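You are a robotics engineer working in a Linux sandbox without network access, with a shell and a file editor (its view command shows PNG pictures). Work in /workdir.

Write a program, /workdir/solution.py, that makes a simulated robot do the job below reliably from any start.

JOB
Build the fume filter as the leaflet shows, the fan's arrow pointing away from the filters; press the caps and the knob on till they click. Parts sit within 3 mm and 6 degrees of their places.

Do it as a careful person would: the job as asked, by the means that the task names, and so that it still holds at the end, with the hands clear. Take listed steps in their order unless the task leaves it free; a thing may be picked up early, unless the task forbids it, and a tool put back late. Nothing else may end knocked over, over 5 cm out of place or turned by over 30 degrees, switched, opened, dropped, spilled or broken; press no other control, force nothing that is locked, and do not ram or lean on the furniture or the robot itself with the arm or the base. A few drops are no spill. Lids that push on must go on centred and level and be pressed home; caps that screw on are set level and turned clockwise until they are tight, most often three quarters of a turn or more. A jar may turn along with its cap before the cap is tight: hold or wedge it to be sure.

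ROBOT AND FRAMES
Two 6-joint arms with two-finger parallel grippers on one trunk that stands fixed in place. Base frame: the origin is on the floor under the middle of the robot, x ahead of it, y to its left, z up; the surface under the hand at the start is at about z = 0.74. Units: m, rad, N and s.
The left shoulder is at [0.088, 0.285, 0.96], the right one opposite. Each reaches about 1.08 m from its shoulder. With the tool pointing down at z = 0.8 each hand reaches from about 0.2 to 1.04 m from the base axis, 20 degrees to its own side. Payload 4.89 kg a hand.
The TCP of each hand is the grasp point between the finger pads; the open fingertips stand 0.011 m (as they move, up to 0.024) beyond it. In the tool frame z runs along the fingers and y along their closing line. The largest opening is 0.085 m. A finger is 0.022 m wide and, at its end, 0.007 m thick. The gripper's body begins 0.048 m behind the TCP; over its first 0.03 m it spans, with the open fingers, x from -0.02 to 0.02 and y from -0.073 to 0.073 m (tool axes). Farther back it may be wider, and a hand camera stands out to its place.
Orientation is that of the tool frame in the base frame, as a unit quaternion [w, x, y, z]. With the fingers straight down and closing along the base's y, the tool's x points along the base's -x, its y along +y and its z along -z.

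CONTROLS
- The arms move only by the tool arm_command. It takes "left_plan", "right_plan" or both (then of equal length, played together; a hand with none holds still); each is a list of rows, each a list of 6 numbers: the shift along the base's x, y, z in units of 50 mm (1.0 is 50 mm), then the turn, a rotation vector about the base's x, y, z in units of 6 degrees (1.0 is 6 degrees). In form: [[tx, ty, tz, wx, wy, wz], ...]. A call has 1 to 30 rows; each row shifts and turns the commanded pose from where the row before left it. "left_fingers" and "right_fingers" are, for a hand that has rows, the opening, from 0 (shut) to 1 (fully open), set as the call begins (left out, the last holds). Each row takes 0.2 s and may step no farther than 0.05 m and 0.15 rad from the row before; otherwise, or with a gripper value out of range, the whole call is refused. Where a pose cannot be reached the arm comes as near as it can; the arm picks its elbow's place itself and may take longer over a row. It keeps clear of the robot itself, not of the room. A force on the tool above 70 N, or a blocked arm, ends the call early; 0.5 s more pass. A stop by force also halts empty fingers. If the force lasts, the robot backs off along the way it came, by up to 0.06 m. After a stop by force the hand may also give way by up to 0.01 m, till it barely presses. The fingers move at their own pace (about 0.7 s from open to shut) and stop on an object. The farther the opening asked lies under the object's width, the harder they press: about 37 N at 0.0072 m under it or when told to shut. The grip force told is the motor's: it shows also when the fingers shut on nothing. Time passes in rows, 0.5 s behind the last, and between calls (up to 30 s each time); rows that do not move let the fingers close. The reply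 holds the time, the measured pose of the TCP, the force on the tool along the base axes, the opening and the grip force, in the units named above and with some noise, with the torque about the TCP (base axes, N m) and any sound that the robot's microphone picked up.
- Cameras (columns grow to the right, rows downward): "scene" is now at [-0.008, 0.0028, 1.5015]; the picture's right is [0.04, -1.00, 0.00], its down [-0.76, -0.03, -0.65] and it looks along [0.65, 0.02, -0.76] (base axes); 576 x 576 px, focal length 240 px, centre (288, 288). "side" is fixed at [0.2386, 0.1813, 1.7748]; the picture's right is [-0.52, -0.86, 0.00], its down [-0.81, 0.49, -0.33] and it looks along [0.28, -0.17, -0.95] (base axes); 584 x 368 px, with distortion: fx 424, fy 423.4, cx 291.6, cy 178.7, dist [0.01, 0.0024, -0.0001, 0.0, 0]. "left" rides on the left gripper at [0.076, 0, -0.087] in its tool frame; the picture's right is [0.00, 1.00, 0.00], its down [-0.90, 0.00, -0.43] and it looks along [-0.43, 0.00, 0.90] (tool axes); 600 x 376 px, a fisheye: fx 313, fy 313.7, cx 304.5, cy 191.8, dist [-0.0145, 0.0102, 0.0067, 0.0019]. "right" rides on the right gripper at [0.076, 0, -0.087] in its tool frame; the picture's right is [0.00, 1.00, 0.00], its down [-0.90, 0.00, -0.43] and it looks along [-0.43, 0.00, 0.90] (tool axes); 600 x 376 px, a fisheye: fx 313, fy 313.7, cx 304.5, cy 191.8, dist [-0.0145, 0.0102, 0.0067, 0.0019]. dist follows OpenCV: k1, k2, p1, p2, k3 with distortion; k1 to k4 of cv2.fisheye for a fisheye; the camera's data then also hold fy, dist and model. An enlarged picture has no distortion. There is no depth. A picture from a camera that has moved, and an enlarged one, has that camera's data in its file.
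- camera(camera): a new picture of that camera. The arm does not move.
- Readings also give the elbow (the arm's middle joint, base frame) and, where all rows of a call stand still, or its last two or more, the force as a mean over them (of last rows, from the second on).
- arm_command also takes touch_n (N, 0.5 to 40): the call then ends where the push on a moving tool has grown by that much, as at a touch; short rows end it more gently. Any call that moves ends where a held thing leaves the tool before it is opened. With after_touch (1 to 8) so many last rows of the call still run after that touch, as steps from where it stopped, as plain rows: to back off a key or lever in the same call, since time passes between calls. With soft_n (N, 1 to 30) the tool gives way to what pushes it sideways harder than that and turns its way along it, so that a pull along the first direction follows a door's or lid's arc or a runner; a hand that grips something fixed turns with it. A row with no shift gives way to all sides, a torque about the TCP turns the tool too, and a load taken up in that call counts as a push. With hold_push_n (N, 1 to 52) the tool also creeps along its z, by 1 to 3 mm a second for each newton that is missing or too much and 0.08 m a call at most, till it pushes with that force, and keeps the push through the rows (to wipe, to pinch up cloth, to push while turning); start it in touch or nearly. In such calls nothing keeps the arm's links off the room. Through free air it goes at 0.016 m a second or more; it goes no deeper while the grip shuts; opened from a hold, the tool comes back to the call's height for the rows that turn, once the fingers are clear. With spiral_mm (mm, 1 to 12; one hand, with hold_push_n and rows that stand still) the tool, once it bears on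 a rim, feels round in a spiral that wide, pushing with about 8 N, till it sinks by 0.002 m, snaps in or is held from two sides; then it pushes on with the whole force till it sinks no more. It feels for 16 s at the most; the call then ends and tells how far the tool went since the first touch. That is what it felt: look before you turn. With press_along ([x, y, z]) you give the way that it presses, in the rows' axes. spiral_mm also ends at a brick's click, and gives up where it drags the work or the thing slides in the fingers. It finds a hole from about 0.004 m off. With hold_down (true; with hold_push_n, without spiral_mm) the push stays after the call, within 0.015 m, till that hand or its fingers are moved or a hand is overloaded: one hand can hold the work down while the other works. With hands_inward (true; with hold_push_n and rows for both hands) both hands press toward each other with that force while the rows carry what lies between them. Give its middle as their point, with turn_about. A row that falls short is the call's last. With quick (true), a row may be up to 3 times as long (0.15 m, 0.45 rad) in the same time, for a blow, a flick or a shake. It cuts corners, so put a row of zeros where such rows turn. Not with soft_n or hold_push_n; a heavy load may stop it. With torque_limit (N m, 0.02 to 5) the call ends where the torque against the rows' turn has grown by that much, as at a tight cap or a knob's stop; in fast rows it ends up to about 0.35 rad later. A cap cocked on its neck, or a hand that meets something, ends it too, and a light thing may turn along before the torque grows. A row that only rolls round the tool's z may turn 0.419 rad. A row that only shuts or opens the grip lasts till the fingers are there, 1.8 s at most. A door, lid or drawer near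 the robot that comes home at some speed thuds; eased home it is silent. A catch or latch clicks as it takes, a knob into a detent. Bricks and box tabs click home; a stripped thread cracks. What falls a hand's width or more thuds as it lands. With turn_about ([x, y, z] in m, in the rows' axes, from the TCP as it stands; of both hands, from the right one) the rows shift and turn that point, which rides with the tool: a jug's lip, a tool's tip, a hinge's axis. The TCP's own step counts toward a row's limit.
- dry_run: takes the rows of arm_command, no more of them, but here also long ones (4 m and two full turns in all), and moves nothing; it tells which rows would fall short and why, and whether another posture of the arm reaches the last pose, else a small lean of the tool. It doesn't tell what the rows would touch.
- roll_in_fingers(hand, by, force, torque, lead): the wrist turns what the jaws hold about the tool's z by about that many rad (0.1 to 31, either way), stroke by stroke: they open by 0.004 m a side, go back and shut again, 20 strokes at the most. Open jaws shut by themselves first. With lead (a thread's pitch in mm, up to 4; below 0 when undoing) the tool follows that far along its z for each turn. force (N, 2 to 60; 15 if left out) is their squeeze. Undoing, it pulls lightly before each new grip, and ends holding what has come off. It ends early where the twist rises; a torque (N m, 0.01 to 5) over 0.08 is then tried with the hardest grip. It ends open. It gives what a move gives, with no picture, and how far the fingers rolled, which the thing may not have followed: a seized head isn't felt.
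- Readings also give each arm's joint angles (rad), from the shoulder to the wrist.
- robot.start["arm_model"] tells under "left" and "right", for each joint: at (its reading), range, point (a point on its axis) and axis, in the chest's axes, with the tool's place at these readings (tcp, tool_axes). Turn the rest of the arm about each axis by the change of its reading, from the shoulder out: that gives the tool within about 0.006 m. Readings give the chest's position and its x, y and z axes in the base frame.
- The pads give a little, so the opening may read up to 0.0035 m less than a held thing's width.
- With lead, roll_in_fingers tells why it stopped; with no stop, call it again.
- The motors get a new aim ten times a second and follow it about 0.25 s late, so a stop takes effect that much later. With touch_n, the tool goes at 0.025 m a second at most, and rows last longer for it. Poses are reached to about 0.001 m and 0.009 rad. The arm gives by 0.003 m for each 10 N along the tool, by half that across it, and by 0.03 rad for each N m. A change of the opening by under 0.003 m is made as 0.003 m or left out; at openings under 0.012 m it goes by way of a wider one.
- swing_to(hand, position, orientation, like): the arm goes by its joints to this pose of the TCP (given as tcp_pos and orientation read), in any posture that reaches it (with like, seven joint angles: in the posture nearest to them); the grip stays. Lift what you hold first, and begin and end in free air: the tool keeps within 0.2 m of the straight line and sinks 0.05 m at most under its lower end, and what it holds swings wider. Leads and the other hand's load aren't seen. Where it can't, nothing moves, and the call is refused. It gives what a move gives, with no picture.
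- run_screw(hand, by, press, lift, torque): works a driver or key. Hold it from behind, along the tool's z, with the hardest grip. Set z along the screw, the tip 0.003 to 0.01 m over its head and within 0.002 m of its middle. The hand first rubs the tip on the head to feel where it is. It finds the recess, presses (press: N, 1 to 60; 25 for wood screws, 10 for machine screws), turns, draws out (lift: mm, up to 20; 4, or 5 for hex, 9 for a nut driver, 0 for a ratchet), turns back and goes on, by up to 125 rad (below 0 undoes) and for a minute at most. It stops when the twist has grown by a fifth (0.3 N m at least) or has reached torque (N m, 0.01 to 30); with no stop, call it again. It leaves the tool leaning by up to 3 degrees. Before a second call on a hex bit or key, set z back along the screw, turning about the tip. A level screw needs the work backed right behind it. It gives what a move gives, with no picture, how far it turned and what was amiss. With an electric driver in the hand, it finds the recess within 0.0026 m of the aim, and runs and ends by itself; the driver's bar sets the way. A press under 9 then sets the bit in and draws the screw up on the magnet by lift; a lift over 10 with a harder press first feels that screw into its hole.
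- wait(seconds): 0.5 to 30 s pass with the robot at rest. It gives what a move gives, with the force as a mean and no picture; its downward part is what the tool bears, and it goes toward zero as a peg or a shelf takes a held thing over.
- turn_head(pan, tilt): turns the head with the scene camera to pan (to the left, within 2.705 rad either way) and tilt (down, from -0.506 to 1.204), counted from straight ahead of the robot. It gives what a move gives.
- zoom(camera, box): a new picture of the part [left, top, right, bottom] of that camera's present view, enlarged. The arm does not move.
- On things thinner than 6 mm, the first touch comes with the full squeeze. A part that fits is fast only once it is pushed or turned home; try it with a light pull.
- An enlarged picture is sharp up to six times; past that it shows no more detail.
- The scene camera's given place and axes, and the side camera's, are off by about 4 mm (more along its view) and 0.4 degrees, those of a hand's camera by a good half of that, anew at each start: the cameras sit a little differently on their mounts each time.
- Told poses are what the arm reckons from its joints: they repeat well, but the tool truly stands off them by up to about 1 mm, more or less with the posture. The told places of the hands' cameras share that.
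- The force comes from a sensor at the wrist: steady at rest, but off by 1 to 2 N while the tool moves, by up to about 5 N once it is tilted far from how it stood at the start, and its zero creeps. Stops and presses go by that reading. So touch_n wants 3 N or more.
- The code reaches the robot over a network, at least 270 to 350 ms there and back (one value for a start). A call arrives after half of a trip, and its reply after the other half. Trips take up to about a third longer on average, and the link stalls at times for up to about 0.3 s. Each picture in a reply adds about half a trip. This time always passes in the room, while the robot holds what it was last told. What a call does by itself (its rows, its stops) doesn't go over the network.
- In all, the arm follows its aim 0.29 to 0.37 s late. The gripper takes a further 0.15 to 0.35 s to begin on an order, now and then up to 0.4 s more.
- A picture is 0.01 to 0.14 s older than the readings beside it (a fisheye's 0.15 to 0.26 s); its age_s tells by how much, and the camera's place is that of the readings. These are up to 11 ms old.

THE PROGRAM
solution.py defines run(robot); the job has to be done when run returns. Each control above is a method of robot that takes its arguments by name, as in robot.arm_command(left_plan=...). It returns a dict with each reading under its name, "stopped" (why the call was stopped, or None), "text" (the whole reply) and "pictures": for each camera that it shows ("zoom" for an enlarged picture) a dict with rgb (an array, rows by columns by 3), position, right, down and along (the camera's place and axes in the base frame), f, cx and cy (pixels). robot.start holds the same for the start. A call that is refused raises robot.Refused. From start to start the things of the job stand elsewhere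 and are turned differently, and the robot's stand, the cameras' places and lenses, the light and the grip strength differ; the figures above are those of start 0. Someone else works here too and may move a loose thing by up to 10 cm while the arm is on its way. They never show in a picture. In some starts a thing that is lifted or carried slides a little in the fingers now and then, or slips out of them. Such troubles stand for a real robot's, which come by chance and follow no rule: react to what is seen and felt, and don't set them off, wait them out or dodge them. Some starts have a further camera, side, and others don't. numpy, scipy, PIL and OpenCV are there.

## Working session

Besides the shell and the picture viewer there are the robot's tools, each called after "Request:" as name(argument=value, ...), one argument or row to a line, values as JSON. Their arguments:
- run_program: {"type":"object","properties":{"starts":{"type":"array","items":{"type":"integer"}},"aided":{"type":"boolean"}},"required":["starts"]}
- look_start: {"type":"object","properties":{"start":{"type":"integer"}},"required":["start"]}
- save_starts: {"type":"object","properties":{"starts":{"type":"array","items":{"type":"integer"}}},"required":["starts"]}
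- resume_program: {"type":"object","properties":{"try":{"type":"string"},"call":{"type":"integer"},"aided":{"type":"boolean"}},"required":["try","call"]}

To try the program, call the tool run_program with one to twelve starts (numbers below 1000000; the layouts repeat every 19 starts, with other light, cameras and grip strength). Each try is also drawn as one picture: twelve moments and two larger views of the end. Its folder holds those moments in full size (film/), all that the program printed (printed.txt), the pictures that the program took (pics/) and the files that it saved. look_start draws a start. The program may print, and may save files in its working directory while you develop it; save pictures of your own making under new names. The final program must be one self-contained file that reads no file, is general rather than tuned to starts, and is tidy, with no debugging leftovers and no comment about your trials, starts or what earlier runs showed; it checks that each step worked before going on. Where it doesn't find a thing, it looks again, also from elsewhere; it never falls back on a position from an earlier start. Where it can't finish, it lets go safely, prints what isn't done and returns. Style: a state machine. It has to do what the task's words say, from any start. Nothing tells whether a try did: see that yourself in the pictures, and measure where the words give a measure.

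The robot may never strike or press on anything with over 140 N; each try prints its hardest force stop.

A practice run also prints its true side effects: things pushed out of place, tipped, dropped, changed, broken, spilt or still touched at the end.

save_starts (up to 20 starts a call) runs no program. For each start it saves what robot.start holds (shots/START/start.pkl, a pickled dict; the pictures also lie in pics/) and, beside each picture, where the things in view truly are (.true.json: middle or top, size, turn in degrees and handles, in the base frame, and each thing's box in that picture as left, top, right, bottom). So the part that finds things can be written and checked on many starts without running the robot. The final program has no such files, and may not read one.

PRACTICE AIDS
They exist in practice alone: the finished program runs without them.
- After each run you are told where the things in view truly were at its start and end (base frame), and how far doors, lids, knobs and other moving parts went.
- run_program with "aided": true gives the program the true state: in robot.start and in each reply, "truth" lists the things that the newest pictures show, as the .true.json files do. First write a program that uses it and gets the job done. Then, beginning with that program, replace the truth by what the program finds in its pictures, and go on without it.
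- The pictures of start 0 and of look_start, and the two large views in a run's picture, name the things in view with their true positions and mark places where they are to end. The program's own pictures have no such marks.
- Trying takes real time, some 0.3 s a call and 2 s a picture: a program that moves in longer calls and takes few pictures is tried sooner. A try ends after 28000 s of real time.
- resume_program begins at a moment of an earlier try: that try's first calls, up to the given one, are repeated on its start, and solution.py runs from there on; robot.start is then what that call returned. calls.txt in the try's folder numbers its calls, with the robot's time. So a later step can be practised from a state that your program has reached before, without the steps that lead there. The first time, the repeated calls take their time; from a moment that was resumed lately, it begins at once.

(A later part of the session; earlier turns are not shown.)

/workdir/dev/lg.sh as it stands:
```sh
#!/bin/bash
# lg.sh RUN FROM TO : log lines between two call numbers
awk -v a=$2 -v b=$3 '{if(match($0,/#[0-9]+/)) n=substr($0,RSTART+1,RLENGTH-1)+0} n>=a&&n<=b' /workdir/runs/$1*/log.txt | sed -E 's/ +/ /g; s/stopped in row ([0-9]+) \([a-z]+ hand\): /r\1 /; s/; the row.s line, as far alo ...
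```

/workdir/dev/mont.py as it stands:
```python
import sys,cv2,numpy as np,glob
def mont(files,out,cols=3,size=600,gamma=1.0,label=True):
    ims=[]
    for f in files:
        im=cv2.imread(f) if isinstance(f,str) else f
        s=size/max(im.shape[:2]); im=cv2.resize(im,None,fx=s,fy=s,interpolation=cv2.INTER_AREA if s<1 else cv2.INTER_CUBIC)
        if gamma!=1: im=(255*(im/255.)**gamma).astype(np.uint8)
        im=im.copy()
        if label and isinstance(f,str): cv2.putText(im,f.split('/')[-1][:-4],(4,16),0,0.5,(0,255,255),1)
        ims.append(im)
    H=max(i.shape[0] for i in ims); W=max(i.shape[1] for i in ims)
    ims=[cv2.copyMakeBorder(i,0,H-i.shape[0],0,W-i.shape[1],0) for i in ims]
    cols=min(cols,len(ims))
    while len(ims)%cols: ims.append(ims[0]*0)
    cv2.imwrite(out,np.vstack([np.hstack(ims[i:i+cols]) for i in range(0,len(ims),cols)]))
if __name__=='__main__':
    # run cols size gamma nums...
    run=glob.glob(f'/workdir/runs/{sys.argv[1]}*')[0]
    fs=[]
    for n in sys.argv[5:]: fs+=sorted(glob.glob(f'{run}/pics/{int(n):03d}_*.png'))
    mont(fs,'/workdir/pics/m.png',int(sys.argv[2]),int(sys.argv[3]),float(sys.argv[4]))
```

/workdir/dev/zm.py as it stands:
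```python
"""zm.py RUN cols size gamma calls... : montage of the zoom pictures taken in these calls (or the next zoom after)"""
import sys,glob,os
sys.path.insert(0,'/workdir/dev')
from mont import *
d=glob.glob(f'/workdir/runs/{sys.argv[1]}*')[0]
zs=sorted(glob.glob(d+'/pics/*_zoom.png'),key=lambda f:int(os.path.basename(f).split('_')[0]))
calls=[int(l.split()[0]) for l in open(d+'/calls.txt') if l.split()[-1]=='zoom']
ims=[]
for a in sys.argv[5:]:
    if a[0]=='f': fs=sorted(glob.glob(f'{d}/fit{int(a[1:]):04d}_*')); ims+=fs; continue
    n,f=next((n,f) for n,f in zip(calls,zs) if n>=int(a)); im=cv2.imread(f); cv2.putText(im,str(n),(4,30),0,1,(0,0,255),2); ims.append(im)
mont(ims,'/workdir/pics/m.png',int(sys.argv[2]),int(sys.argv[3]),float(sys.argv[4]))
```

Request:
run_program(
  starts=[152,153,154,156,157,160,161,163,164,165,167,169],
)

```text
start 152: the program ran to its end; ended at 1425 s after 564 calls; force stops 0; side effects: none; picture: runs/019_start152/film.png
truly, at the start (base frame, m): filter base middle [0.6, 0.023, 0.794], turned -87.0 degrees; slotted post middle [0.577, -0.182, 0.79], turned -98.0 degrees; slotted post middle [0.578, -0.242, 0.79], turned -91.0 degrees; slotted post middle [0.578, -0.302, 0.79], turned -84.0 degrees; slotted post middle [0.579, -0.362, 0.79], turned -77.0 degrees; side window middle [0.636, -0.271, 0.789], turned 1.0 degrees; end grille middle [0.51, 0.232, 0.789], turned -90.0 degrees; side window middle [0.686, -0.27, 0.789], turned 1.0 degrees; end grille middle [0.646, 0.426, 0.789], turned -90.0 degrees; dust screen middle [0.51, 0.292, 0.789], turned -90.0 degrees; pleated filter middle [0.764, 0.355, 0.751], turned 23.0 degrees; carbon cassette middle [0.511, 0.432, 0.789], turned -90.0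 degrees; carbon cassette middle [0.645, 0.261, 0.789], turned -90.0 degrees; filter fan middle [0.511, 0.362, 0.789], turned 90.0 degrees; filter lid middle [0.468, -0.273, 0.763], turned -89.0 degrees; rod cap middle [0.579, 0.328, 0.756], turned 14.0 degrees
truly, at the end (base frame, m): filter base middle [0.601, 0.023, 0.794], turned -87.0 degrees; slotted post middle [0.578, -0.079, 0.793], turned -87.0 degrees; slotted post middle [0.678, -0.073, 0.793], turned -87.0 degrees; slotted post middle [0.667, 0.127, 0.793], turned -87.0 degrees; slotted post middle [0.567, 0.121, 0.793], turned -87.0 degrees; side window middle [0.572, 0.021, 0.792], turned 3.0 degrees; end grille middle [0.628, -0.076, 0.792], turned -87.0 degrees; side window middle [0.672, 0.027, 0.792], turned 3.0 degrees; end grille middle [0.616, 0.124, 0.792], turned -87.0 degrees; dust screen middle [0.619, 0.096, 0.792], turned -87.0 degrees; pleated filter middle [0.62, 0.064, 0.792], turned -87.0 degrees; carbon cassette middle [0.622, 0.029, 0.792], turned -87.0 degrees; carbon cassette middle [0.624, -0.003, 0.792], turned -87.0 degrees; filter fan middle [0.626, -0.039, 0.792], turned -87.0 degrees; filter lid middle [0.622, 0.024, 0.848], turned -87.0 degrees; rod cap middle [0.667, 0.127, 0.847], turned 19.0 degrees
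The fume filter is built.
end t=1425 calls=564 pics=139 cpu=149

start 153: the program ran to its end; ended at 1335 s after 549 calls; force stops 0; side effects: none; picture: runs/019_start153/film.png
truly, at the start (base frame, m): filter base middle [0.736, 0.079, 0.794], turned -4.0 degrees; slotted post middle [0.729, -0.124, 0.79], turned -99.0 degrees; slotted post middle [0.729, -0.184, 0.79], turned -92.0 degrees; slotted post middle [0.729, -0.244, 0.79], turned -85.0 degrees; slotted post middle [0.729, -0.304, 0.79], turned -78.0 degrees; side window middle [0.787, -0.214, 0.789], turned 0.0 degrees; end grille middle [0.656, 0.29, 0.789], turned -91.0 degrees; side window middle [0.837, -0.214, 0.789], turned 0.0 degrees; end grille middle [0.794, 0.484, 0.789], turned -91.0 degrees; dust screen middle [0.657, 0.35, 0.789], turned -91.0 degrees; pleated filter middle [0.831, 0.437, 0.789], turned -91.0 degrees; carbon cassette middle [0.659, 0.49, 0.789], turned -91.0 degrees; carbon cassette middle [0.792, 0.319, 0.789], turned -91.0 degrees; filter fan middle [0.658, 0.42, 0.789], turned 89.0 degrees; filter lid middle [0.602, -0.323, 0.763], turned 98.0 degrees; rod cap middle [0.728, 0.459, 0.756], turned 33.0 degrees
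truly, at the end (base frame, m): filter base middle [0.736, 0.079, 0.794], turned -4.0 degrees; slotted post middle [0.841, 0.144, 0.793], turned -94.0 degrees; slotted post middle [0.642, 0.158, 0.793], turned -94.0 degrees; slotted post middle [0.834, 0.044, 0.793], turned -94.0 degrees; slotted post middle [0.635, 0.058, 0.793], turned -95.0 degrees; side window middle [0.742, 0.151, 0.792], turned -94.0 degrees; end grille middle [0.838, 0.094, 0.792], turned 176.0 degrees; side window middle [0.734, 0.051, 0.792], turned -94.0 degrees; end grille middle [0.638, 0.108, 0.792], turned 176.0 degrees; dust screen middle [0.666, 0.107, 0.792], turned 176.0 degrees; pleated filter middle [0.699, 0.104, 0.792], turned 176.0 degrees; carbon cassette middle [0.765, 0.099, 0.792], turned 176.0 degrees; carbon cassette middle [0.733, 0.101, 0.792], turned 176.0 degrees; filter fan middle [0.802, 0.097, 0.792], turned -4.0 degrees; filter lid middle [0.737, 0.101, 0.848], turned 176.0 degrees; rod cap middle [0.834, 0.044, 0.847], turned 19.0 degrees
The fume filter is built.
end t=1335 calls=549 pics=137 cpu=141

start 154: the program ran to its end; ended at 1264 s after 525 calls; force stops 0; side effects: none; picture: runs/019_start154/film.png
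truly, at the start (base frame, m): filter base middle [0.747, -0.013, 0.794], turned -88.0 degrees; slotted post middle [0.751, -0.225, 0.79], turned -103.0 degrees; slotted post middle [0.747, -0.284, 0.79], turned -96.0 degrees; slotted post middle [0.743, -0.344, 0.79], turned -89.0 degrees; slotted post middle [0.739, -0.404, 0.79], turned -82.0 degrees; side window middle [0.803, -0.318, 0.789], turned -4.0 degrees; end grille middle [0.66, 0.175, 0.789], turned -90.0 degrees; side window middle [0.853, -0.322, 0.789], turned -4.0 degrees; end grille middle [0.795, 0.37, 0.789], turned -90.0 degrees; dust screen middle [0.66, 0.235, 0.789], turned -90.0 degrees; pleated filter middle [0.776, 0.326, 0.789], turned 111.0 degrees; carbon cassette middle [0.66, 0.375, 0.789], turned -90.0 degrees; carbon cassette middle [0.795, 0.205, 0.789], turned -90.0 degrees; filter fan middle [0.66, 0.305, 0.789], turned 90.0 degrees; filter lid middle [0.636, -0.307, 0.763], turned -94.0 degrees; rod cap middle [0.57, 0.38, 0.756], turned -90.0 degrees
truly, at the end (base frame, m): filter base middle [0.747, -0.013, 0.794], turned -88.0 degrees; slotted post middle [0.716, 0.086, 0.793], turned -89.0 degrees; slotted post middle [0.816, 0.089, 0.793], turned -88.0 degrees; slotted post middle [0.823, -0.11, 0.793], turned -88.0 degrees; slotted post middle [0.723, -0.113, 0.793], turned -90.0 degrees; side window middle [0.82, -0.01, 0.792], turned 2.0 degrees; end grille middle [0.766, 0.087, 0.792], turned -88.0 degrees; side window middle [0.719, -0.014, 0.792], turned 2.0 degrees; end grille middle [0.773, -0.112, 0.792], turned -88.0 degrees; dust screen middle [0.766, 0.059, 0.792], turned -88.0 degrees; pleated filter middle [0.768, 0.027, 0.792], turned 92.0 degrees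; carbon cassette middle [0.771, -0.039, 0.792], turned -88.0 degrees; carbon cassette middle [0.77, -0.008, 0.792], turned -88.0 degrees; filter fan middle [0.772, -0.076, 0.792], turned -88.0 degrees; filter lid middle [0.77, -0.012, 0.848], turned -88.0 degrees; rod cap middle [0.816, 0.09, 0.847], turned -119.0 degrees
The fume filter is built.
end t=1264 calls=525 pics=133 cpu=112

start 156: the program ran to its end; ended at 1370 s after 568 calls; force stops 0; side effects: none; picture: runs/019_start156/film.png
truly, at the start (base frame, m): filter base middle [0.697, 0.026, 0.794], turned -86.0 degrees; slotted post middle [0.634, -0.188, 0.79], turned -100.0 degrees; slotted post middle [0.633, -0.248, 0.79], turned -93.0 degrees; slotted post middle [0.632, -0.308, 0.79], turned -86.0 degrees; slotted post middle [0.63, -0.368, 0.79], turned -79.0 degrees; side window middle [0.69, -0.279, 0.789], turned -1.0 degrees; end grille middle [0.56, 0.225, 0.789], turned -90.0 degrees; side window middle [0.74, -0.28, 0.789], turned -1.0 degrees; end grille middle [0.695, 0.42, 0.789], turned -90.0 degrees; dust screen middle [0.56, 0.285, 0.789], turned -90.0 degrees; pleated filter middle [0.667, 0.384, 0.789], turned 86.0 degrees; carbon cassette middle [0.56, 0.425, 0.789], turned -90.0 degrees; carbon cassette middle [0.695, 0.255, 0.789], turned -90.0 degrees; filter fan middle [0.56, 0.355, 0.789], turned 90.0 degrees; filter lid middle [0.522, -0.276, 0.763], turned -91.0 degrees; rod cap middle [0.658, 0.346, 0.756], turned 94.0 degrees
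truly, at the end (base frame, m): filter base middle [0.697, 0.026, 0.794], turned -86.0 degrees; slotted post middle [0.662, 0.124, 0.793], turned -87.0 degrees; slotted post middle [0.763, 0.131, 0.793], turned -86.0 degrees; slotted post middle [0.775, -0.069, 0.793], turned -86.0 degrees; slotted post middle [0.676, -0.075, 0.793], turned -86.0 degrees; side window middle [0.669, 0.024, 0.792], turned 4.0 degrees; end grille middle [0.726, -0.072, 0.792], turned -86.0 degrees; side window middle [0.769, 0.031, 0.792], turned 4.0 degrees; end grille middle [0.713, 0.127, 0.792], turned -86.0 degrees; dust screen middle [0.715, 0.099, 0.792], turned -86.0 degrees; pleated filter middle [0.716, 0.067, 0.792], turned 94.0 degrees; carbon cassette middle [0.72, 0.001, 0.792], turned -86.0 degrees; carbon cassette middle [0.718, 0.032, 0.792], turned -86.0 degrees; filter fan middle [0.724, -0.036, 0.792], turned -86.0 degrees; filter lid middle [0.719, 0.027, 0.848], turned -86.0 degrees; rod cap middle [0.676, -0.075, 0.847], turned 50.0 degrees
The fume filter is built.
end t=1370 calls=568 pics=138 cpu=129

start 157: the program ran to its end; ended at 1305 s after 555 calls; force stops 0; side effects: none; picture: runs/019_start157/film.png
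truly, at the start (base frame, m): filter base middle [0.753, -0.002, 0.794], turned -171.0 degrees; slotted post middle [0.747, -0.228, 0.79], turned -98.0 degrees; slotted post middle [0.747, -0.288, 0.79], turned -91.0 degrees; slotted post middle [0.748, -0.348, 0.79], turned -84.0 degrees; slotted post middle [0.748, -0.408, 0.79], turned -77.0 degrees; side window middle [0.806, -0.317, 0.789], turned 1.0 degrees; end grille middle [0.66, 0.175, 0.789], turned -90.0 degrees; side window middle [0.856, -0.317, 0.789], turned 1.0 degrees; end grille middle [0.795, 0.37, 0.789], turned -90.0 degrees; dust screen middle [0.66, 0.235, 0.789], turned -90.0 degrees; pleated filter middle [0.874, 0.305, 0.788], turned 71.0 degrees; carbon cassette middle [0.66, 0.375, 0.789], turned -90.0 degrees; carbon cassette middle [0.795, 0.205, 0.789], turned -90.0 degrees; filter fan middle [0.66, 0.305, 0.789], turned 90.0 degrees; filter lid middle [0.638, -0.375, 0.763], turned -90.0 degrees; rod cap middle [0.728, 0.378, 0.756], turned 51.0 degrees
truly, at the end (base frame, m): filter base middle [0.753, -0.002, 0.794], turned -171.0 degrees; slotted post middle [0.666, -0.089, 0.793], turned -81.0 degrees; slotted post middle [0.863, -0.058, 0.793], turned -80.0 degrees; slotted post middle [0.848, 0.041, 0.793], turned -81.0 degrees; slotted post middle [0.65, 0.01, 0.793], turned -81.0 degrees; side window middle [0.765, -0.074, 0.792], turned 99.0 degrees; end grille middle [0.658, -0.04, 0.792], turned -171.0 degrees; side window middle [0.749, 0.026, 0.792], turned 99.0 degrees; end grille middle [0.855, -0.008, 0.792], turned -171.0 degrees; dust screen middle [0.827, -0.012, 0.792], turned -171.0 degrees; pleated filter middle [0.795, -0.017, 0.792], turned 9.0 degrees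; carbon cassette middle [0.729, -0.028, 0.792], turned -171.0 degrees; carbon cassette middle [0.761, -0.023, 0.792], turned -171.0 degrees; filter fan middle [0.694, -0.035, 0.792], turned -171.0 degrees; filter lid middle [0.757, -0.024, 0.848], turned 9.0 degrees; rod cap middle [0.665, -0.089, 0.847], turned 0.0 degrees
The fume filter is built.
end t=1305 calls=555 pics=140 cpu=134

start 160: the program ran to its end; ended at 1344 s after 543 calls; force stops 0; side effects: none; picture: runs/019_start160/film.png
truly, at the start (base frame, m): filter base middle [0.683, 0.015, 0.794], turned -94.0 degrees; slotted post middle [0.693, -0.187, 0.79], turned -102.0 degrees; slotted post middle [0.689, -0.246, 0.79], turned -95.0 degrees; slotted post middle [0.686, -0.306, 0.79], turned -88.0 degrees; slotted post middle [0.682, -0.366, 0.79], turned -81.0 degrees; side window middle [0.745, -0.28, 0.789], turned -3.0 degrees; end grille middle [0.618, 0.237, 0.789], turned -86.0 degrees; side window middle [0.795, -0.283, 0.789], turned -3.0 degrees; end grille middle [0.74, 0.44, 0.789], turned -86.0 degrees; dust screen middle [0.614, 0.296, 0.789], turned -86.0 degrees; pleated filter middle [0.807, 0.342, 0.789], turned -41.0 degrees; carbon cassette middle [0.605, 0.436, 0.789], turned -86.0 degrees; carbon cassette middle [0.75, 0.275, 0.789], turned -86.0 degrees; filter fan middle [0.521, 0.363, 0.789], turned -37.0 degrees; filter lid middle [0.556, -0.353, 0.763], turned 73.0 degrees; rod cap middle [0.697, 0.398, 0.756], turned 147.0 degrees
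truly, at the end (base frame, m): filter base middle [0.683, 0.015, 0.794], turned -94.0 degrees; slotted post middle [0.649, -0.083, 0.793], turned -94.0 degrees; slotted post middle [0.749, -0.089, 0.793], turned -93.0 degrees; slotted post middle [0.762, 0.11, 0.793], turned -93.0 degrees; slotted post middle [0.662, 0.116, 0.793], turned -94.0 degrees; side window middle [0.756, 0.011, 0.792], turned -4.0 degrees; end grille middle [0.713, 0.113, 0.792], turned -94.0 degrees; side window middle [0.655, 0.017, 0.792], turned -4.0 degrees; end grille middle [0.699, -0.087, 0.792], turned -94.0 degrees; dust screen middle [0.71, 0.085, 0.792], turned -94.0 degrees; pleated filter middle [0.708, 0.053, 0.792], turned -94.0 degrees; carbon cassette middle [0.704, -0.014, 0.792], turned -94.0 degrees; carbon cassette middle [0.706, 0.018, 0.792], turned -94.0 degrees; filter fan middle [0.701, -0.05, 0.792], turned -94.0 degrees; filter lid middle [0.706, 0.014, 0.848], turned 86.0 degrees; rod cap middle [0.761, 0.11, 0.847], turned 110.0 degrees
The fume filter is built.
end t=1343 calls=543 pics=134 cpu=136

start 161: the program ran to its end; ended at 1496 s after 601 calls; force stops 0; side effects: none; picture: runs/019_start161/film.png
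truly, at the start (base frame, m): filter base middle [0.632, -0.07, 0.794], turned -90.0 degrees; slotted post middle [0.64, -0.271, 0.79], turned -103.0 degrees; slotted post middle [0.636, -0.331, 0.79], turned -96.0 degrees; slotted post middle [0.633, -0.391, 0.79], turned -89.0 degrees; slotted post middle [0.629, -0.45, 0.79], turned -82.0 degrees; side window middle [0.692, -0.364, 0.789], turned -4.0 degrees; end grille middle [0.565, 0.138, 0.789], turned -91.0 degrees; side window middle [0.742, -0.367, 0.789], turned -4.0 degrees; end grille middle [0.705, 0.329, 0.789], turned -91.0 degrees; dust screen middle [0.567, 0.198, 0.789], turned -91.0 degrees; pleated filter middle [0.703, 0.249, 0.789], turned -91.0 degrees; carbon cassette middle [0.57, 0.338, 0.789], turned -91.0 degrees; carbon cassette middle [0.701, 0.164, 0.789], turned -91.0 degrees; filter fan middle [0.569, 0.268, 0.789], turned 89.0 degrees; filter lid middle [0.525, -0.354, 0.763], turned -94.0 degrees; rod cap middle [0.48, 0.345, 0.756], turned -91.0 degrees
truly, at the end (base frame, m): filter base middle [0.632, -0.07, 0.794], turned -90.0 degrees; slotted post middle [0.605, -0.17, 0.793], turned -90.0 degrees; slotted post middle [0.705, -0.17, 0.793], turned -90.0 degrees; slotted post middle [0.704, 0.03, 0.793], turned -90.0 degrees; slotted post middle [0.604, 0.03, 0.793], turned -90.0 degrees; side window middle [0.604, -0.07, 0.792], turned -180.0 degrees; end grille middle [0.655, 0.03, 0.792], turned -89.0 degrees; side window middle [0.705, -0.07, 0.792], turned -180.0 degrees; end grille middle [0.656, -0.17, 0.792], turned -90.0 degrees; dust screen middle [0.655, 0.002, 0.792], turned -90.0 degrees; pleated filter middle [0.654, -0.03, 0.792], turned -90.0 degrees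; carbon cassette middle [0.655, -0.065, 0.792], turned -90.0 degrees; carbon cassette middle [0.655, -0.097, 0.792], turned -90.0 degrees; filter fan middle [0.655, -0.134, 0.792], turned -90.0 degrees; filter lid middle [0.655, -0.069, 0.848], turned 90.0 degrees; rod cap middle [0.605, -0.17, 0.847], turned -150.0 degrees
The fume filter is built.
end t=1496 calls=601 pics=141 cpu=151

start 163: the program ran to its end; ended at 1540 s after 403 calls; force stops 1, the hardest at 70 N; side effects: none; picture: runs/019_start163/film.png
truly, at the start (base frame, m): filter base middle [0.629, 0.027, 0.794], turned 85.0 degrees; slotted post middle [0.648, -0.181, 0.79], turned -100.0 degrees; slotted post middle [0.647, -0.241, 0.79], turned -93.0 degrees; slotted post middle [0.645, -0.301, 0.79], turned -86.0 degrees; slotted post middle [0.644, -0.361, 0.79], turned -79.0 degrees; side window middle [0.704, -0.273, 0.789], turned -1.0 degrees; end grille middle [0.56, 0.225, 0.789], turned -90.0 degrees; side window middle [0.754, -0.274, 0.789], turned -1.0 degrees; end grille middle [0.695, 0.42, 0.789], turned -90.0 degrees; dust screen middle [0.56, 0.285, 0.789], turned -90.0 degrees; pleated filter middle [0.759, 0.356, 0.789], turned -116.0 degrees; carbon cassette middle [0.56, 0.425, 0.789], turned -90.0 degrees; carbon cassette middle [0.695, 0.255, 0.789], turned -90.0 degrees; filter fan middle [0.56, 0.355, 0.789], turned 90.0 degrees; filter lid middle [0.536, -0.269, 0.763], turned -91.0 degrees; rod cap middle [0.483, 0.363, 0.756], turned 165.0 degrees
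truly, at the end (base frame, m): filter base middle [0.629, 0.027, 0.794], turned 85.0 degrees; slotted post middle [0.549, -0.066, 0.793], turned -95.0 degrees; slotted post middle [0.649, -0.075, 0.793], turned -95.0 degrees; slotted post middle [0.666, 0.124, 0.793], turned -95.0 degrees; slotted post middle [0.567, 0.132, 0.793], turned -95.0 degrees; side window middle [0.704, -0.273, 0.789], turned -1.0 degrees; end grille middle [0.56, 0.225, 0.789], turned -90.0 degrees; side window middle [0.754, -0.274, 0.789], turned -1.0 degrees; end grille middle [0.695, 0.42, 0.789], turned -90.0 degrees; dust screen middle [0.601, -0.042, 0.792], turned -95.0 degrees; pleated filter middle [0.759, 0.356, 0.789], turned -116.0 degrees; carbon cassette middle [0.56, 0.425, 0.789], turned -90.0 degrees; carbon cassette middle [0.695, 0.255, 0.789], turned -90.0 degrees; filter fan middle [0.56, 0.355, 0.789], turned 90.0 degrees; filter lid middle [0.536, -0.269, 0.763], turned -91.0 degrees; rod cap middle [0.483, 0.363, 0.756], turned 165.0 degrees
Stopped: no headway with the pleated filter.
Not done: pleated filter, carbon cassette, carbon cassette, fan, end grille, end grille, side window, side window, lid, cap, cap, cap, cap, knob
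end t=1540 calls=403 pics=148 cpu=686

start 164: the program ran to its end; ended at 1360 s after 557 calls; force stops 0; side effects: none; picture: runs/019_start164/film.png
truly, at the start (base frame, m): filter base middle [0.627, 0.047, 0.794], turned -90.0 degrees; slotted post middle [0.627, -0.165, 0.79], turned -99.0 degrees; slotted post middle [0.627, -0.225, 0.79], turned -92.0 degrees; slotted post middle [0.627, -0.285, 0.79], turned -85.0 degrees; slotted post middle [0.627, -0.345, 0.79], turned -78.0 degrees; side window middle [0.685, -0.255, 0.789], turned 0.0 degrees; end grille middle [0.56, 0.225, 0.789], turned -90.0 degrees; side window middle [0.735, -0.255, 0.789], turned 0.0 degrees; end grille middle [0.695, 0.42, 0.789], turned -90.0 degrees; dust screen middle [0.56, 0.285, 0.789], turned -90.0 degrees; pleated filter middle [0.455, 0.358, 0.789], turned -2.0 degrees; carbon cassette middle [0.56, 0.425, 0.789], turned -90.0 degrees; carbon cassette middle [0.695, 0.255, 0.789], turned -90.0 degrees; filter fan middle [0.56, 0.355, 0.789], turned 90.0 degrees; filter lid middle [0.508, -0.371, 0.763], turned 105.0 degrees; rod cap middle [0.466, 0.458, 0.756], turned 141.0 degrees
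truly, at the end (base frame, m): filter base middle [0.628, 0.048, 0.794], turned -90.0 degrees; slotted post middle [0.601, 0.148, 0.793], turned -92.0 degrees; slotted post middle [0.701, 0.147, 0.793], turned -89.0 degrees; slotted post middle [0.699, -0.053, 0.793], turned -90.0 degrees; slotted post middle [0.6, -0.052, 0.793], turned -90.0 degrees; side window middle [0.701, 0.048, 0.792], turned -1.0 degrees; end grille middle [0.65, -0.052, 0.792], turned -91.0 degrees; side window middle [0.6, 0.049, 0.792], turned -1.0 degrees; end grille middle [0.651, 0.148, 0.792], turned -90.0 degrees; dust screen middle [0.651, 0.119, 0.792], turned -91.0 degrees; pleated filter middle [0.65, 0.087, 0.792], turned -90.0 degrees; carbon cassette middle [0.65, 0.02, 0.792], turned -90.0 degrees; carbon cassette middle [0.651, 0.052, 0.792], turned -90.0 degrees; filter fan middle [0.65, -0.016, 0.792], turned -91.0 degrees; filter lid middle [0.65, 0.047, 0.848], turned -90.0 degrees; rod cap middle [0.599, -0.052, 0.847], turned 81.0 degrees
The fume filter is built.
end t=1359 calls=557 pics=139 cpu=130

start 165: the program ran to its end; ended at 1281 s after 543 calls; force stops 0; side effects: none; picture: runs/019_start165/film.png
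truly, at the start (base frame, m): filter base middle [0.675, -0.043, 0.794], turned -93.0 degrees; slotted post middle [0.634, -0.235, 0.79], turned -99.0 degrees; slotted post middle [0.634, -0.295, 0.79], turned -92.0 degrees; slotted post middle [0.635, -0.355, 0.79], turned -85.0 degrees; slotted post middle [0.635, -0.415, 0.79], turned -78.0 degrees; side window middle [0.693, -0.324, 0.789], turned 0.0 degrees; end grille middle [0.56, 0.175, 0.789], turned -90.0 degrees; side window middle [0.743, -0.324, 0.789], turned 0.0 degrees; end grille middle [0.695, 0.37, 0.789], turned -90.0 degrees; dust screen middle [0.56, 0.235, 0.789], turned -90.0 degrees; pleated filter middle [0.764, 0.326, 0.789], turned 88.0 degrees; carbon cassette middle [0.56, 0.375, 0.789], turned -90.0 degrees; carbon cassette middle [0.695, 0.205, 0.789], turned -90.0 degrees; filter fan middle [0.56, 0.305, 0.789], turned 90.0 degrees; filter lid middle [0.49, -0.342, 0.763], turned 103.0 degrees; rod cap middle [0.557, 0.263, 0.756], turned -166.0 degrees
truly, at the end (base frame, m): filter base middle [0.675, -0.043, 0.794], turned -93.0 degrees; slotted post middle [0.653, 0.058, 0.793], turned -94.0 degrees; slotted post middle [0.753, 0.052, 0.793], turned -93.0 degrees; slotted post middle [0.742, -0.147, 0.793], turned -94.0 degrees; slotted post middle [0.642, -0.141, 0.793], turned -94.0 degrees; side window middle [0.747, -0.047, 0.792], turned 177.0 degrees; end grille middle [0.691, -0.145, 0.792], turned -93.0 degrees; side window middle [0.647, -0.042, 0.792], turned 177.0 degrees; end grille middle [0.703, 0.055, 0.792], turned -94.0 degrees; dust screen middle [0.702, 0.026, 0.792], turned -93.0 degrees; pleated filter middle [0.7, -0.006, 0.792], turned 87.0 degrees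; carbon cassette middle [0.695, -0.073, 0.792], turned -93.0 degrees; carbon cassette middle [0.697, -0.041, 0.792], turned -93.0 degrees; filter fan middle [0.694, -0.109, 0.792], turned -93.0 degrees; filter lid middle [0.698, -0.044, 0.848], turned -93.0 degrees; rod cap middle [0.642, -0.142, 0.847], turned -112.0 degrees
The fume filter is built.
end t=1281 calls=543 pics=137 cpu=116

start 167: the program ran to its end; ended at 1409 s after 554 calls; force stops 0; side effects: none; picture: runs/019_start167/film.png
truly, at the start (base frame, m): filter base middle [0.698, 0.094, 0.794], turned -97.0 degrees; slotted post middle [0.649, -0.13, 0.79], turned -101.0 degrees; slotted post middle [0.646, -0.19, 0.79], turned -94.0 degrees; slotted post middle [0.644, -0.25, 0.79], turned -87.0 degrees; slotted post middle [0.641, -0.31, 0.79], turned -80.0 degrees; side window middle [0.703, -0.223, 0.789], turned -2.0 degrees; end grille middle [0.56, 0.275, 0.789], turned -90.0 degrees; side window middle [0.753, -0.225, 0.789], turned -2.0 degrees; end grille middle [0.695, 0.47, 0.789], turned -90.0 degrees; dust screen middle [0.56, 0.335, 0.789], turned -90.0 degrees; pleated filter middle [0.695, 0.39, 0.789], turned -90.0 degrees; carbon cassette middle [0.56, 0.475, 0.789], turned -90.0 degrees; carbon cassette middle [0.695, 0.305, 0.789], turned -90.0 degrees; filter fan middle [0.56, 0.405, 0.789], turned 90.0 degrees; filter lid middle [0.516, -0.303, 0.763], turned -104.0 degrees; rod cap middle [0.64, 0.504, 0.756], turned 169.0 degrees
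truly, at the end (base frame, m): filter base middle [0.699, 0.094, 0.794], turned -97.0 degrees; slotted post middle [0.783, 0.185, 0.793], turned -97.0 degrees; slotted post middle [0.659, -0.001, 0.793], turned -97.0 degrees; slotted post middle [0.757, -0.014, 0.793], turned -97.0 degrees; slotted post middle [0.683, 0.197, 0.793], turned -7.0 degrees; side window middle [0.77, 0.085, 0.792], turned -7.0 degrees; end grille middle [0.733, 0.191, 0.792], turned -97.0 degrees; side window middle [0.671, 0.098, 0.792], turned -7.0 degrees; end grille middle [0.708, -0.008, 0.792], turned -97.0 degrees; dust screen middle [0.729, 0.163, 0.792], turned -97.0 degrees; pleated filter middle [0.726, 0.131, 0.792], turned -97.0 degrees; carbon cassette middle [0.717, 0.064, 0.792], turned -97.0 degrees; carbon cassette middle [0.72, 0.096, 0.792], turned -97.0 degrees; filter fan middle [0.712, 0.029, 0.792], turned -97.0 degrees; filter lid middle [0.72, 0.092, 0.848], turned -97.0 degrees; rod cap middle [0.758, -0.014, 0.847], turned 133.0 degrees
The fume filter is built.
end t=1409 calls=554 pics=144 cpu=157

start 169: the program ran to its end; ended at 1433 s after 583 calls; force stops 0; side effects: none; picture: runs/019_start169/film.png
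truly, at the start (base frame, m): filter base middle [0.729, 0.047, 0.794], turned -21.0 degrees; slotted post middle [0.745, -0.161, 0.79], turned -100.0 degrees; slotted post middle [0.744, -0.221, 0.79], turned -93.0 degrees; slotted post middle [0.742, -0.281, 0.79], turned -86.0 degrees; slotted post middle [0.741, -0.341, 0.79], turned -79.0 degrees; side window middle [0.801, -0.252, 0.789], turned -1.0 degrees; end grille middle [0.66, 0.225, 0.789], turned -90.0 degrees; side window middle [0.851, -0.254, 0.789], turned -1.0 degrees; end grille middle [0.795, 0.42, 0.789], turned -90.0 degrees; dust screen middle [0.66, 0.285, 0.789], turned -90.0 degrees; pleated filter middle [0.922, 0.447, 0.751], turned -54.0 degrees; carbon cassette middle [0.66, 0.425, 0.789], turned -90.0 degrees; carbon cassette middle [0.795, 0.255, 0.789], turned -90.0 degrees; filter fan middle [0.66, 0.355, 0.789], turned 90.0 degrees; filter lid middle [0.619, -0.321, 0.763], turned -108.0 degrees; rod cap middle [0.57, 0.43, 0.756], turned -90.0 degrees
truly, at the end (base frame, m): filter base middle [0.729, 0.047, 0.794], turned -21.0 degrees; slotted post middle [0.849, 0.077, 0.793], turned -111.0 degrees; slotted post middle [0.663, 0.15, 0.793], turned -21.0 degrees; slotted post middle [0.812, -0.016, 0.793], turned -110.0 degrees; slotted post middle [0.626, 0.057, 0.793], turned -23.0 degrees; side window middle [0.756, 0.113, 0.792], turned -111.0 degrees; end grille middle [0.83, 0.031, 0.792], turned -22.0 degrees; side window middle [0.719, 0.02, 0.792], turned -111.0 degrees; end grille middle [0.644, 0.102, 0.792], turned -21.0 degrees; dust screen middle [0.671, 0.092, 0.792], turned -21.0 degrees; pleated filter middle [0.701, 0.081, 0.792], turned 159.0 degrees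; carbon cassette middle [0.762, 0.057, 0.792], turned -21.0 degrees; carbon cassette middle [0.733, 0.068, 0.792], turned -21.0 degrees; filter fan middle [0.796, 0.044, 0.792], turned -21.0 degrees; filter lid middle [0.738, 0.066, 0.848], turned 159.0 degrees; rod cap middle [0.849, 0.077, 0.847], turned -127.0 degrees
The fume filter is built.
end t=1433 calls=583 pics=140 cpu=149
```

```bash
cd /workdir; python3 dev/sum.py 019 | cut -c1-600; dev/lg.sh 019_start163 150 230 230 | grep -v '^ #' | head -60; grep -n -i "force\|70" runs/019_start163/log.txt | grep -i "over\|above\|hardest" | head
```

```text
019_start152 19 built #563 1420s cpu149
   5 filter #183: a.97 l10H HAND_OVER#190 h-0.3 c.97
   14 cap #439: a.93 a.18 l0 SEARCH#449 a.91 a.18 l0 snap h-3.6
   15 cap #476: a.92 a.18 l0 snap h-4.0
   16 cap #498: a.76 a.16 l10 snap h-4.7
   17 cap #521: a.97 a.22 l20 snap h-3.6
   18 knob #541: a.06 a.15 l10 snap h-5.1
019_start153 19 built #548 1329s cpu141
   10 grille #310: a.88 l0 slid(0.81>0.95 x3 z-1 r-2) h2.7 c.99
   14 cap #419: a.91 a.18 l0 SEARCH#430 a.91 a.18 l0 snap h-3.8
   15 cap #458: a.83 a.16 l0 snap h-3.5
   16 cap #482: a.82 a.16 l0 snap h-3.0
   17 cap #505: a.95 a.19 l0 snap h-3.2
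   18 knob #528: a.95 a.17 l0 snap h-4.6
019_start154 19 built #524 1258s cpu112
   14 cap #414: a.83 a.16 r0 snap h-2.1
   15 cap #437: a.94 a.19 l0 snap h-2.2
   16 cap #457: a.96 a.19 l0 snap h-3.2
   17 cap #480: a.89 a.18 l0 snap h-1.9
   18 knob #502: a.03 a.13 l10 snap h-4.2
019_start156 19 built #567 1365s cpu129
   14 cap #422: a.82 a.16 l0 snap h-2.5
   15 cap #446: a.84 a.16 l0 a.91 a.18 l0 snap h-3.2
   16 cap #472: a.85 a.16 l0 slid(0.27>0.86 x5 z1 r-0) snap h-5.6
   17 cap #494: a.87 a.19 l10 snap h-2.5
   18 knob #516: a.82 a.69 l10> a.96 a.15 l45> a.83 a.11 r10 snap h-4.3
019_start157 19 built #554 1300s cpu134
   11 window #336: a.90 r0 h20.1 c.65 SEARCH#368
   14 cap #428: a.97 a.19 l10 snap h-3.2
   15 cap #453: a.93 a.18 l0 h-2.9 c.72 PRESS#481 snap
   16 cap #485: a.83 a.16 l0 snap h-2.2
   17 cap #505: SEARCH#505 a.83 a.16 l0 snap h-2.3
   18 knob #533: a.91 a.11 l10 snap h-3.8
019_start160 19 built #542 1338s cpu136
   14 cap #427: a.90 a.18 l0 snap h-2.0
   15 cap #449: a.90 a.18 l0 snap h-1.4
   16 cap #470: a.03 a.19 l10 snap h-1.3
   17 cap #494: a.90 a.18 l0 a.89 a.17 l0 snap h-3.1
   18 knob #520: a.87 a.13 l10 snap h-3.6
019_start161 19 built #600 1491s cpu151
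   14 cap #429: a.89 a.18 l0 snap h-3.0
   15 cap #452: a.88 a.17 l0 snap h-2.4
   16 cap #471: a.94 a.19 l0 snap h-2.8
   17 cap #492: a.88 a.15 l45> a.06 a.15 l45> a.83 a.16 l0 snap h-1.6
   18 knob #546: a.80 a.06 l20> a.98 a.19 r45> a.05 a.16 r10 snap h-4.2
019_start163 5 built #402 1527s cpu686
   5 filter #181: SEARCH#181 SEARCH#187 a.04 a.16 SEARCH#197 SEARCH#204 SEARCH#211 SEARCH#217 a.07 a.22 SEARCH#226 SEARCH#232 SEARCH#239 SEARCH#245 a.06 a.30 SEARCH#254 SEARCH#260 SEARCH#267 a.33 SEARCH#275 SEARCH#281 a.58 a.47 r6>(knob) SEARCH#297 SEARCH#303 SEARCH#310 SEARCH#316 a.07 a.29 SEARCH#325 a.01 SEARCH#333 SEARCH#339 SEARCH#346 SEARCH#352 SEARCH#359 SEARCH#366 SEARCH#372 a.05 a.03 SEARCH#382 SEARCH#389 SEARCH#396 SEARCH#402
019_start164 19 built #556 1355s cpu130
   4 screen #156: a.95 l0 slid(0.70>0.95 x0 z7 r-0) h-0.1 c.95
   14 cap #429: a.81 a.16 l0 snap h-2.6
   15 cap #449: a.94 a.19 l0 snap h-2.2
   16 cap #470: a.75 a.16 l10 snap h-2.6
   17 cap #491: SEARCH#491 a.88 a.18 l0 a.93 a.17 l0 snap h-0.3
   18 knob #526: a.84 a.16 l0 a.84 a.14 r0 snap h-5.0
019_start165 19 built #542 1276s cpu116
   5 filter #174: a.87 l0 slid(0.45>0.82 x-1 z7 r-1) h0.2 c.96
   9 grille #276: a.90 l0 slid(0.74>0.84 x-1 z6 r-1) h0.8 c.99
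   12 window #369: a.81 r0 slid(0.35>0.69 x-0 z7 r4) h13.9 c.83
   13 lid #403: a.96 r0 slid(0.47>0.70 x5 z4 r0) slid(0.70>0.83 x-1 z4 r0) h-0.5 c.95
   14 cap #430: a.89 a.18 l0 slid(0.42>0.79 x-3 z0 r1) snap h-3.1
   15 cap #452: a.86 a.17 l10 snap h-4.0
   16 cap #471: a.83 a.16 l0 snap h-2.5
   17 cap #490: SEARCH#490 a.91 a.17 l0 snap h-3.8
   18 knob #517: a.01 a.14 l10 snap h-5.0
019_start167 19 built #553 1403s cpu157
   1 post #72: a.85 r0 RECOVER#80height 34.6 at [ 644. -251. 828. 0. -0. 93.] SEARCH#81 a.83 r0 h0.1 c.74
   11 window #343: a.90 r0 RECOVER#351height 37.0 at [ 703. -222. 829. -0. 0. 178.] SEARCH#352 a.93 r0 h19.8 c.73
   14 cap #446: a.95 a.19 l0 snap h-3.3
   15 cap #466: a.86 a.17 l0 snap h-2.7
   16 cap #485: a.86 a.17 l0 snap h-2.4
   17 cap #504: SEARCH#504 a.92 a.18 l0 snap h-3.1
   18 knob #531: a.78 a.12 l10 snap h-4.0
019_start169 19 built #582 1428s cpu149
   4 screen #152: a.59 l4 h0.1 c.93
   5 filter #180: a.97 l10H HAND_OVER#187 h0.2 c.95
   12 window #389: SEARCH#389 a.75 r0 h22.0 c.76
   14 cap #452: a.95 a.19 l0 snap h-2.4
   15 cap #478: a.83 a.17 l0 snap h-2.5
   16 cap #501: a.92 a.18 l45> slid(0.80>0.88 x-2 z1 r4) a.97 a.19 l0 snap h-0.8
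   17 cap #539: a.84 a.17 l0 snap h-3.5
   18 knob #562: a.86 a.13 r10 snap h-2.7
release [3 post] #151 393s cpu 105 height 0.4
check [3 post] #154 398s cpu 105 
 fit#158 assembly s=2 q=0.71 [ 1.99 -0.21 0.4 0. 0. -0.05]
 fit#158 post s=0.6 q=0.83 [-1.4 -0.07 -0.17 -0.28 -0.55 0.07]
 fit#158 post s=1 q=0.83 [-1.09 -0.11 -5.41 -0.31 -0.85 0.11]
 fit#158 post s=1 q=0.39 [-0.21 -0.22 10.53 -0.01 0.14 0.12]
 fit#158 post s=1 q=0.44 [-0.54 -0.37 -2.51 0.24 0.47 -0.64]
 fit#158 post s=1 q=0.39 [-0.13 -0.27 -5.96 0.02 0.32 -0.13]
choose [4 dust screen] #158 405s cpu 105 
inspect [4 dust screen] #159 412s cpu 106 
 fit#161 dust screen s=4 q=0.96 [ 0.21 0.44 -0.48 0.03 0.19 -0.08]
 merit=0.96
approach [4 dust screen] #161 416s cpu 107 left cost 0.2 final True tilt 0 of dust screen way [0.043, -0.331] at [ 561. 287. 789. 0. 0. 90.]
 settled 0 [ 0.25 0.29 0.6 ] [-0.11 -0.11 -0. ]
grip [4 dust screen] #163 424s cpu 107 
carry [4 dust screen] #166 430s cpu 107 
 fit#169 assembly s=6 q=0.80 [-1.94 2.85 -0.08 -0.1 0.03 0.07]
 fit#169 dust screen s=0.6 q=0.89 [-0.22 1.48 0.13 0.55 0.03 0.09]
 fit#169 dust screen s=4 q=0.85 [-0.23 1.16 0.14 0.5 0.03 0.54]
 fit#169 dust screen s=4 q=0.87 [-0.29 1.44 -6.75 0.56 0.03 0.16]
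 fit#169 dust screen s=4 q=0.68 [-0.9 1.06 -9.03 0.43 -0.29 0.58]
align [4 dust screen] #169 434s cpu 108 
 fit#172 assembly s=1.5 q=0.74 [ 0.36 0.3 0.2 -0.05 0.02 -0.02]
 fit#172 dust screen s=0.6 q=0.93 [-0.2 0.07 0.02 -0.13 -0.04 -0.08]
 fit#172 dust screen s=4 q=0.93 [-0.22 0.09 0.04 -0.14 -0.05 -0.11]
 fit#172 dust screen s=4 q=0.93 [-0.26 0.15 -6.93 -0.13 -0.05 -0.1 ]
 fit#172 dust screen s=4 q=0.93 [ -0.3 0.21 -13.89 -0.13 -0.05 -0.09]
 settled 0 [ 0.05 -0.13 0.05] [ 0.16 -0.11 -0.01]
insert [4 dust screen] #173 441s cpu 108 height 20.0
release [4 dust screen] #174 445s cpu 108 height -0.1
check [4 dust screen] #177 451s cpu 108 
 fit#181 assembly s=2 q=0.67 [-0.22 -0.12 -0.17 -0.08 0.03 0.02]
 fit#181 dust screen s=0.6 q=0.96 [ 0.11 0.36 -0.04 -0.09 0.02 0.06]
 fit#181 dust screen s=1 q=0.96 [ 0.2 0.33 -5.16 -0.13 -0.05 0.07]
choose [5 pleated filter] #181 458s cpu 108 
search [5 pleated filter] #181 458s cpu 108 
 stock [ 588. 341. 740.] new: gone: [] moved: [('cap', [0, 0, 0, 0, 0, 0]), ('cap', [0, 0, 0, 0, 0, 0]), ('cap', [0, -1, 0, 0, 0, 0]), ('cap', [0, 0, 0, 0, 0, 0])]
choose [5 pleated filter] #187 472s cpu 123 
search [5 pleated filter] #187 472s cpu 123 
 stock [ 588. -279. 740.] new: side window 0.75 [754, -275, 790, 0, 0, -1] | knob 0.49 [685, 20, 774, -8, -99, -7] gone: [] moved: []
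choose [5 pleated filter] #194 501s cpu 169 
inspect [5 pleated filter] #195 536s cpu 170 
 fit#197 knob s=4 q=0.41 [-6.06 1.99 -0.89 -0.41 1.3 5.77]
 merit=0.04
 fit#197 knob s=4 q=0.35 [ 1.35 8.36 0.65 -0.52 -1.42 3.93]
 merit=0.16
search [5 pleated filter] #197 541s cpu 170 
 stock [ 685. 20. 774.] new: gone: [] moved: []
choose [5 pleated filter] #204 560s cpu 196 
search [5 pleated filter] #204 560s cpu 196 
 stock [ 558. 28. 740.] new: gone: [] moved: [('cap', [0, -1, -1, -3, -2, 0]), ('cap', [0, -1, -1, -3, -2, 0]), ('cap', [-1, -1, -1, -3, 0, 0])]
choose [5 pleated filter] #211 604s cpu 206 
search [5 pleated filter] #211 604s cpu 206 
 stock [ 588. 340. 739.] new: gone: [] moved: [('carbon cassette', [0, -1, 0, 0, 0, -1]), ('cap', [0, 1, 1, 3, 2, 0]), ('cap', [0, 1, 1, 3, 2, 0]), ('cap', [0, 1, 1, 3, 0, 0]), ('cap', [0, 0, 0, 0, 0, 0])]
choose [5 pleated filter] #217 626s cpu 216 
search [5 pleated filter] #217 626s cpu 216 
 stock [ 588. -280. 739.] new: knob 0.47 [688, 18, 775, 132, -4, 118] gone: [] moved: []
choose [5 pleated filter] #224 654s cpu 247 
inspect [5 pleated filter] #224 654s cpu 248 
 fit#226 knob s=4 q=0.33 [ 1.36 4.77 1.28 0.51 5.46 2.83]
```

```bash
cd /workdir && grep -n "stock" runs/019_start163/log.txt | head -1 | cut -c1-1200; python3 dev/zm.py 019_start163 3 400 0.8 $(grep zoom runs/019_start163/calls.txt | awk '$1>10 && $1<22 {print $1}' | tail -3 | tr '\n' ' ') 183 185 187; grep -n "70 N\|hardest\|force on" runs/019_start163/log.txt | cut -c1-250 | head -20
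```

```text
28:   stock [ 608.   28.  740.] new: fan 0.55 [560, 357, 789, 0, 0, 90] | carbon cassette 0.69 [561, 427, 789, 0, 0, -90] | carbon cassette 0.59 [696, 257, 789, 0, 0, -90] | dust screen 0.78 [561, 287, 789, 0, 0, -90] | lid 0.82 [536, -269, 763, 0, 0, 89] | end grille 0.72 [561, 226, 790, 0, 0, 90] | end grille 0.67 [696, 422, 790, 0, 0, -90] | post 0.73 [647, -242, 790, 0, 0, -4] | post 0.71 [645, -302, 790, 0, 0, 4] | post 0.71 [648, -182, 790, 0, 0, -11] | post 0.70 [644, -362, 790, 0, 0, 11] | side window 0.77 [704, -274, 790, 0, 0, -1] | cap 0.66 [470, 332, 756, 0, 0, 0] | cap 0.66 [505, 321, 756, 0, 0, 0] | cap 0.66 [625, 306, 756, 0, 0, 0] | cap 0.65 [483, 365, 756, 0, 0, 0] gone: [] moved: []
459:    #338 1219s r 12r fingers=1.0 [ 338.4 -570.3 1037.2] F [-1.4  1.   0.2] o 85.3 stopped in row 9 (right hand): the force on the tool passed its limit at 70 N (the readings are from after the stop); the commanded pose is now the measured one 
```

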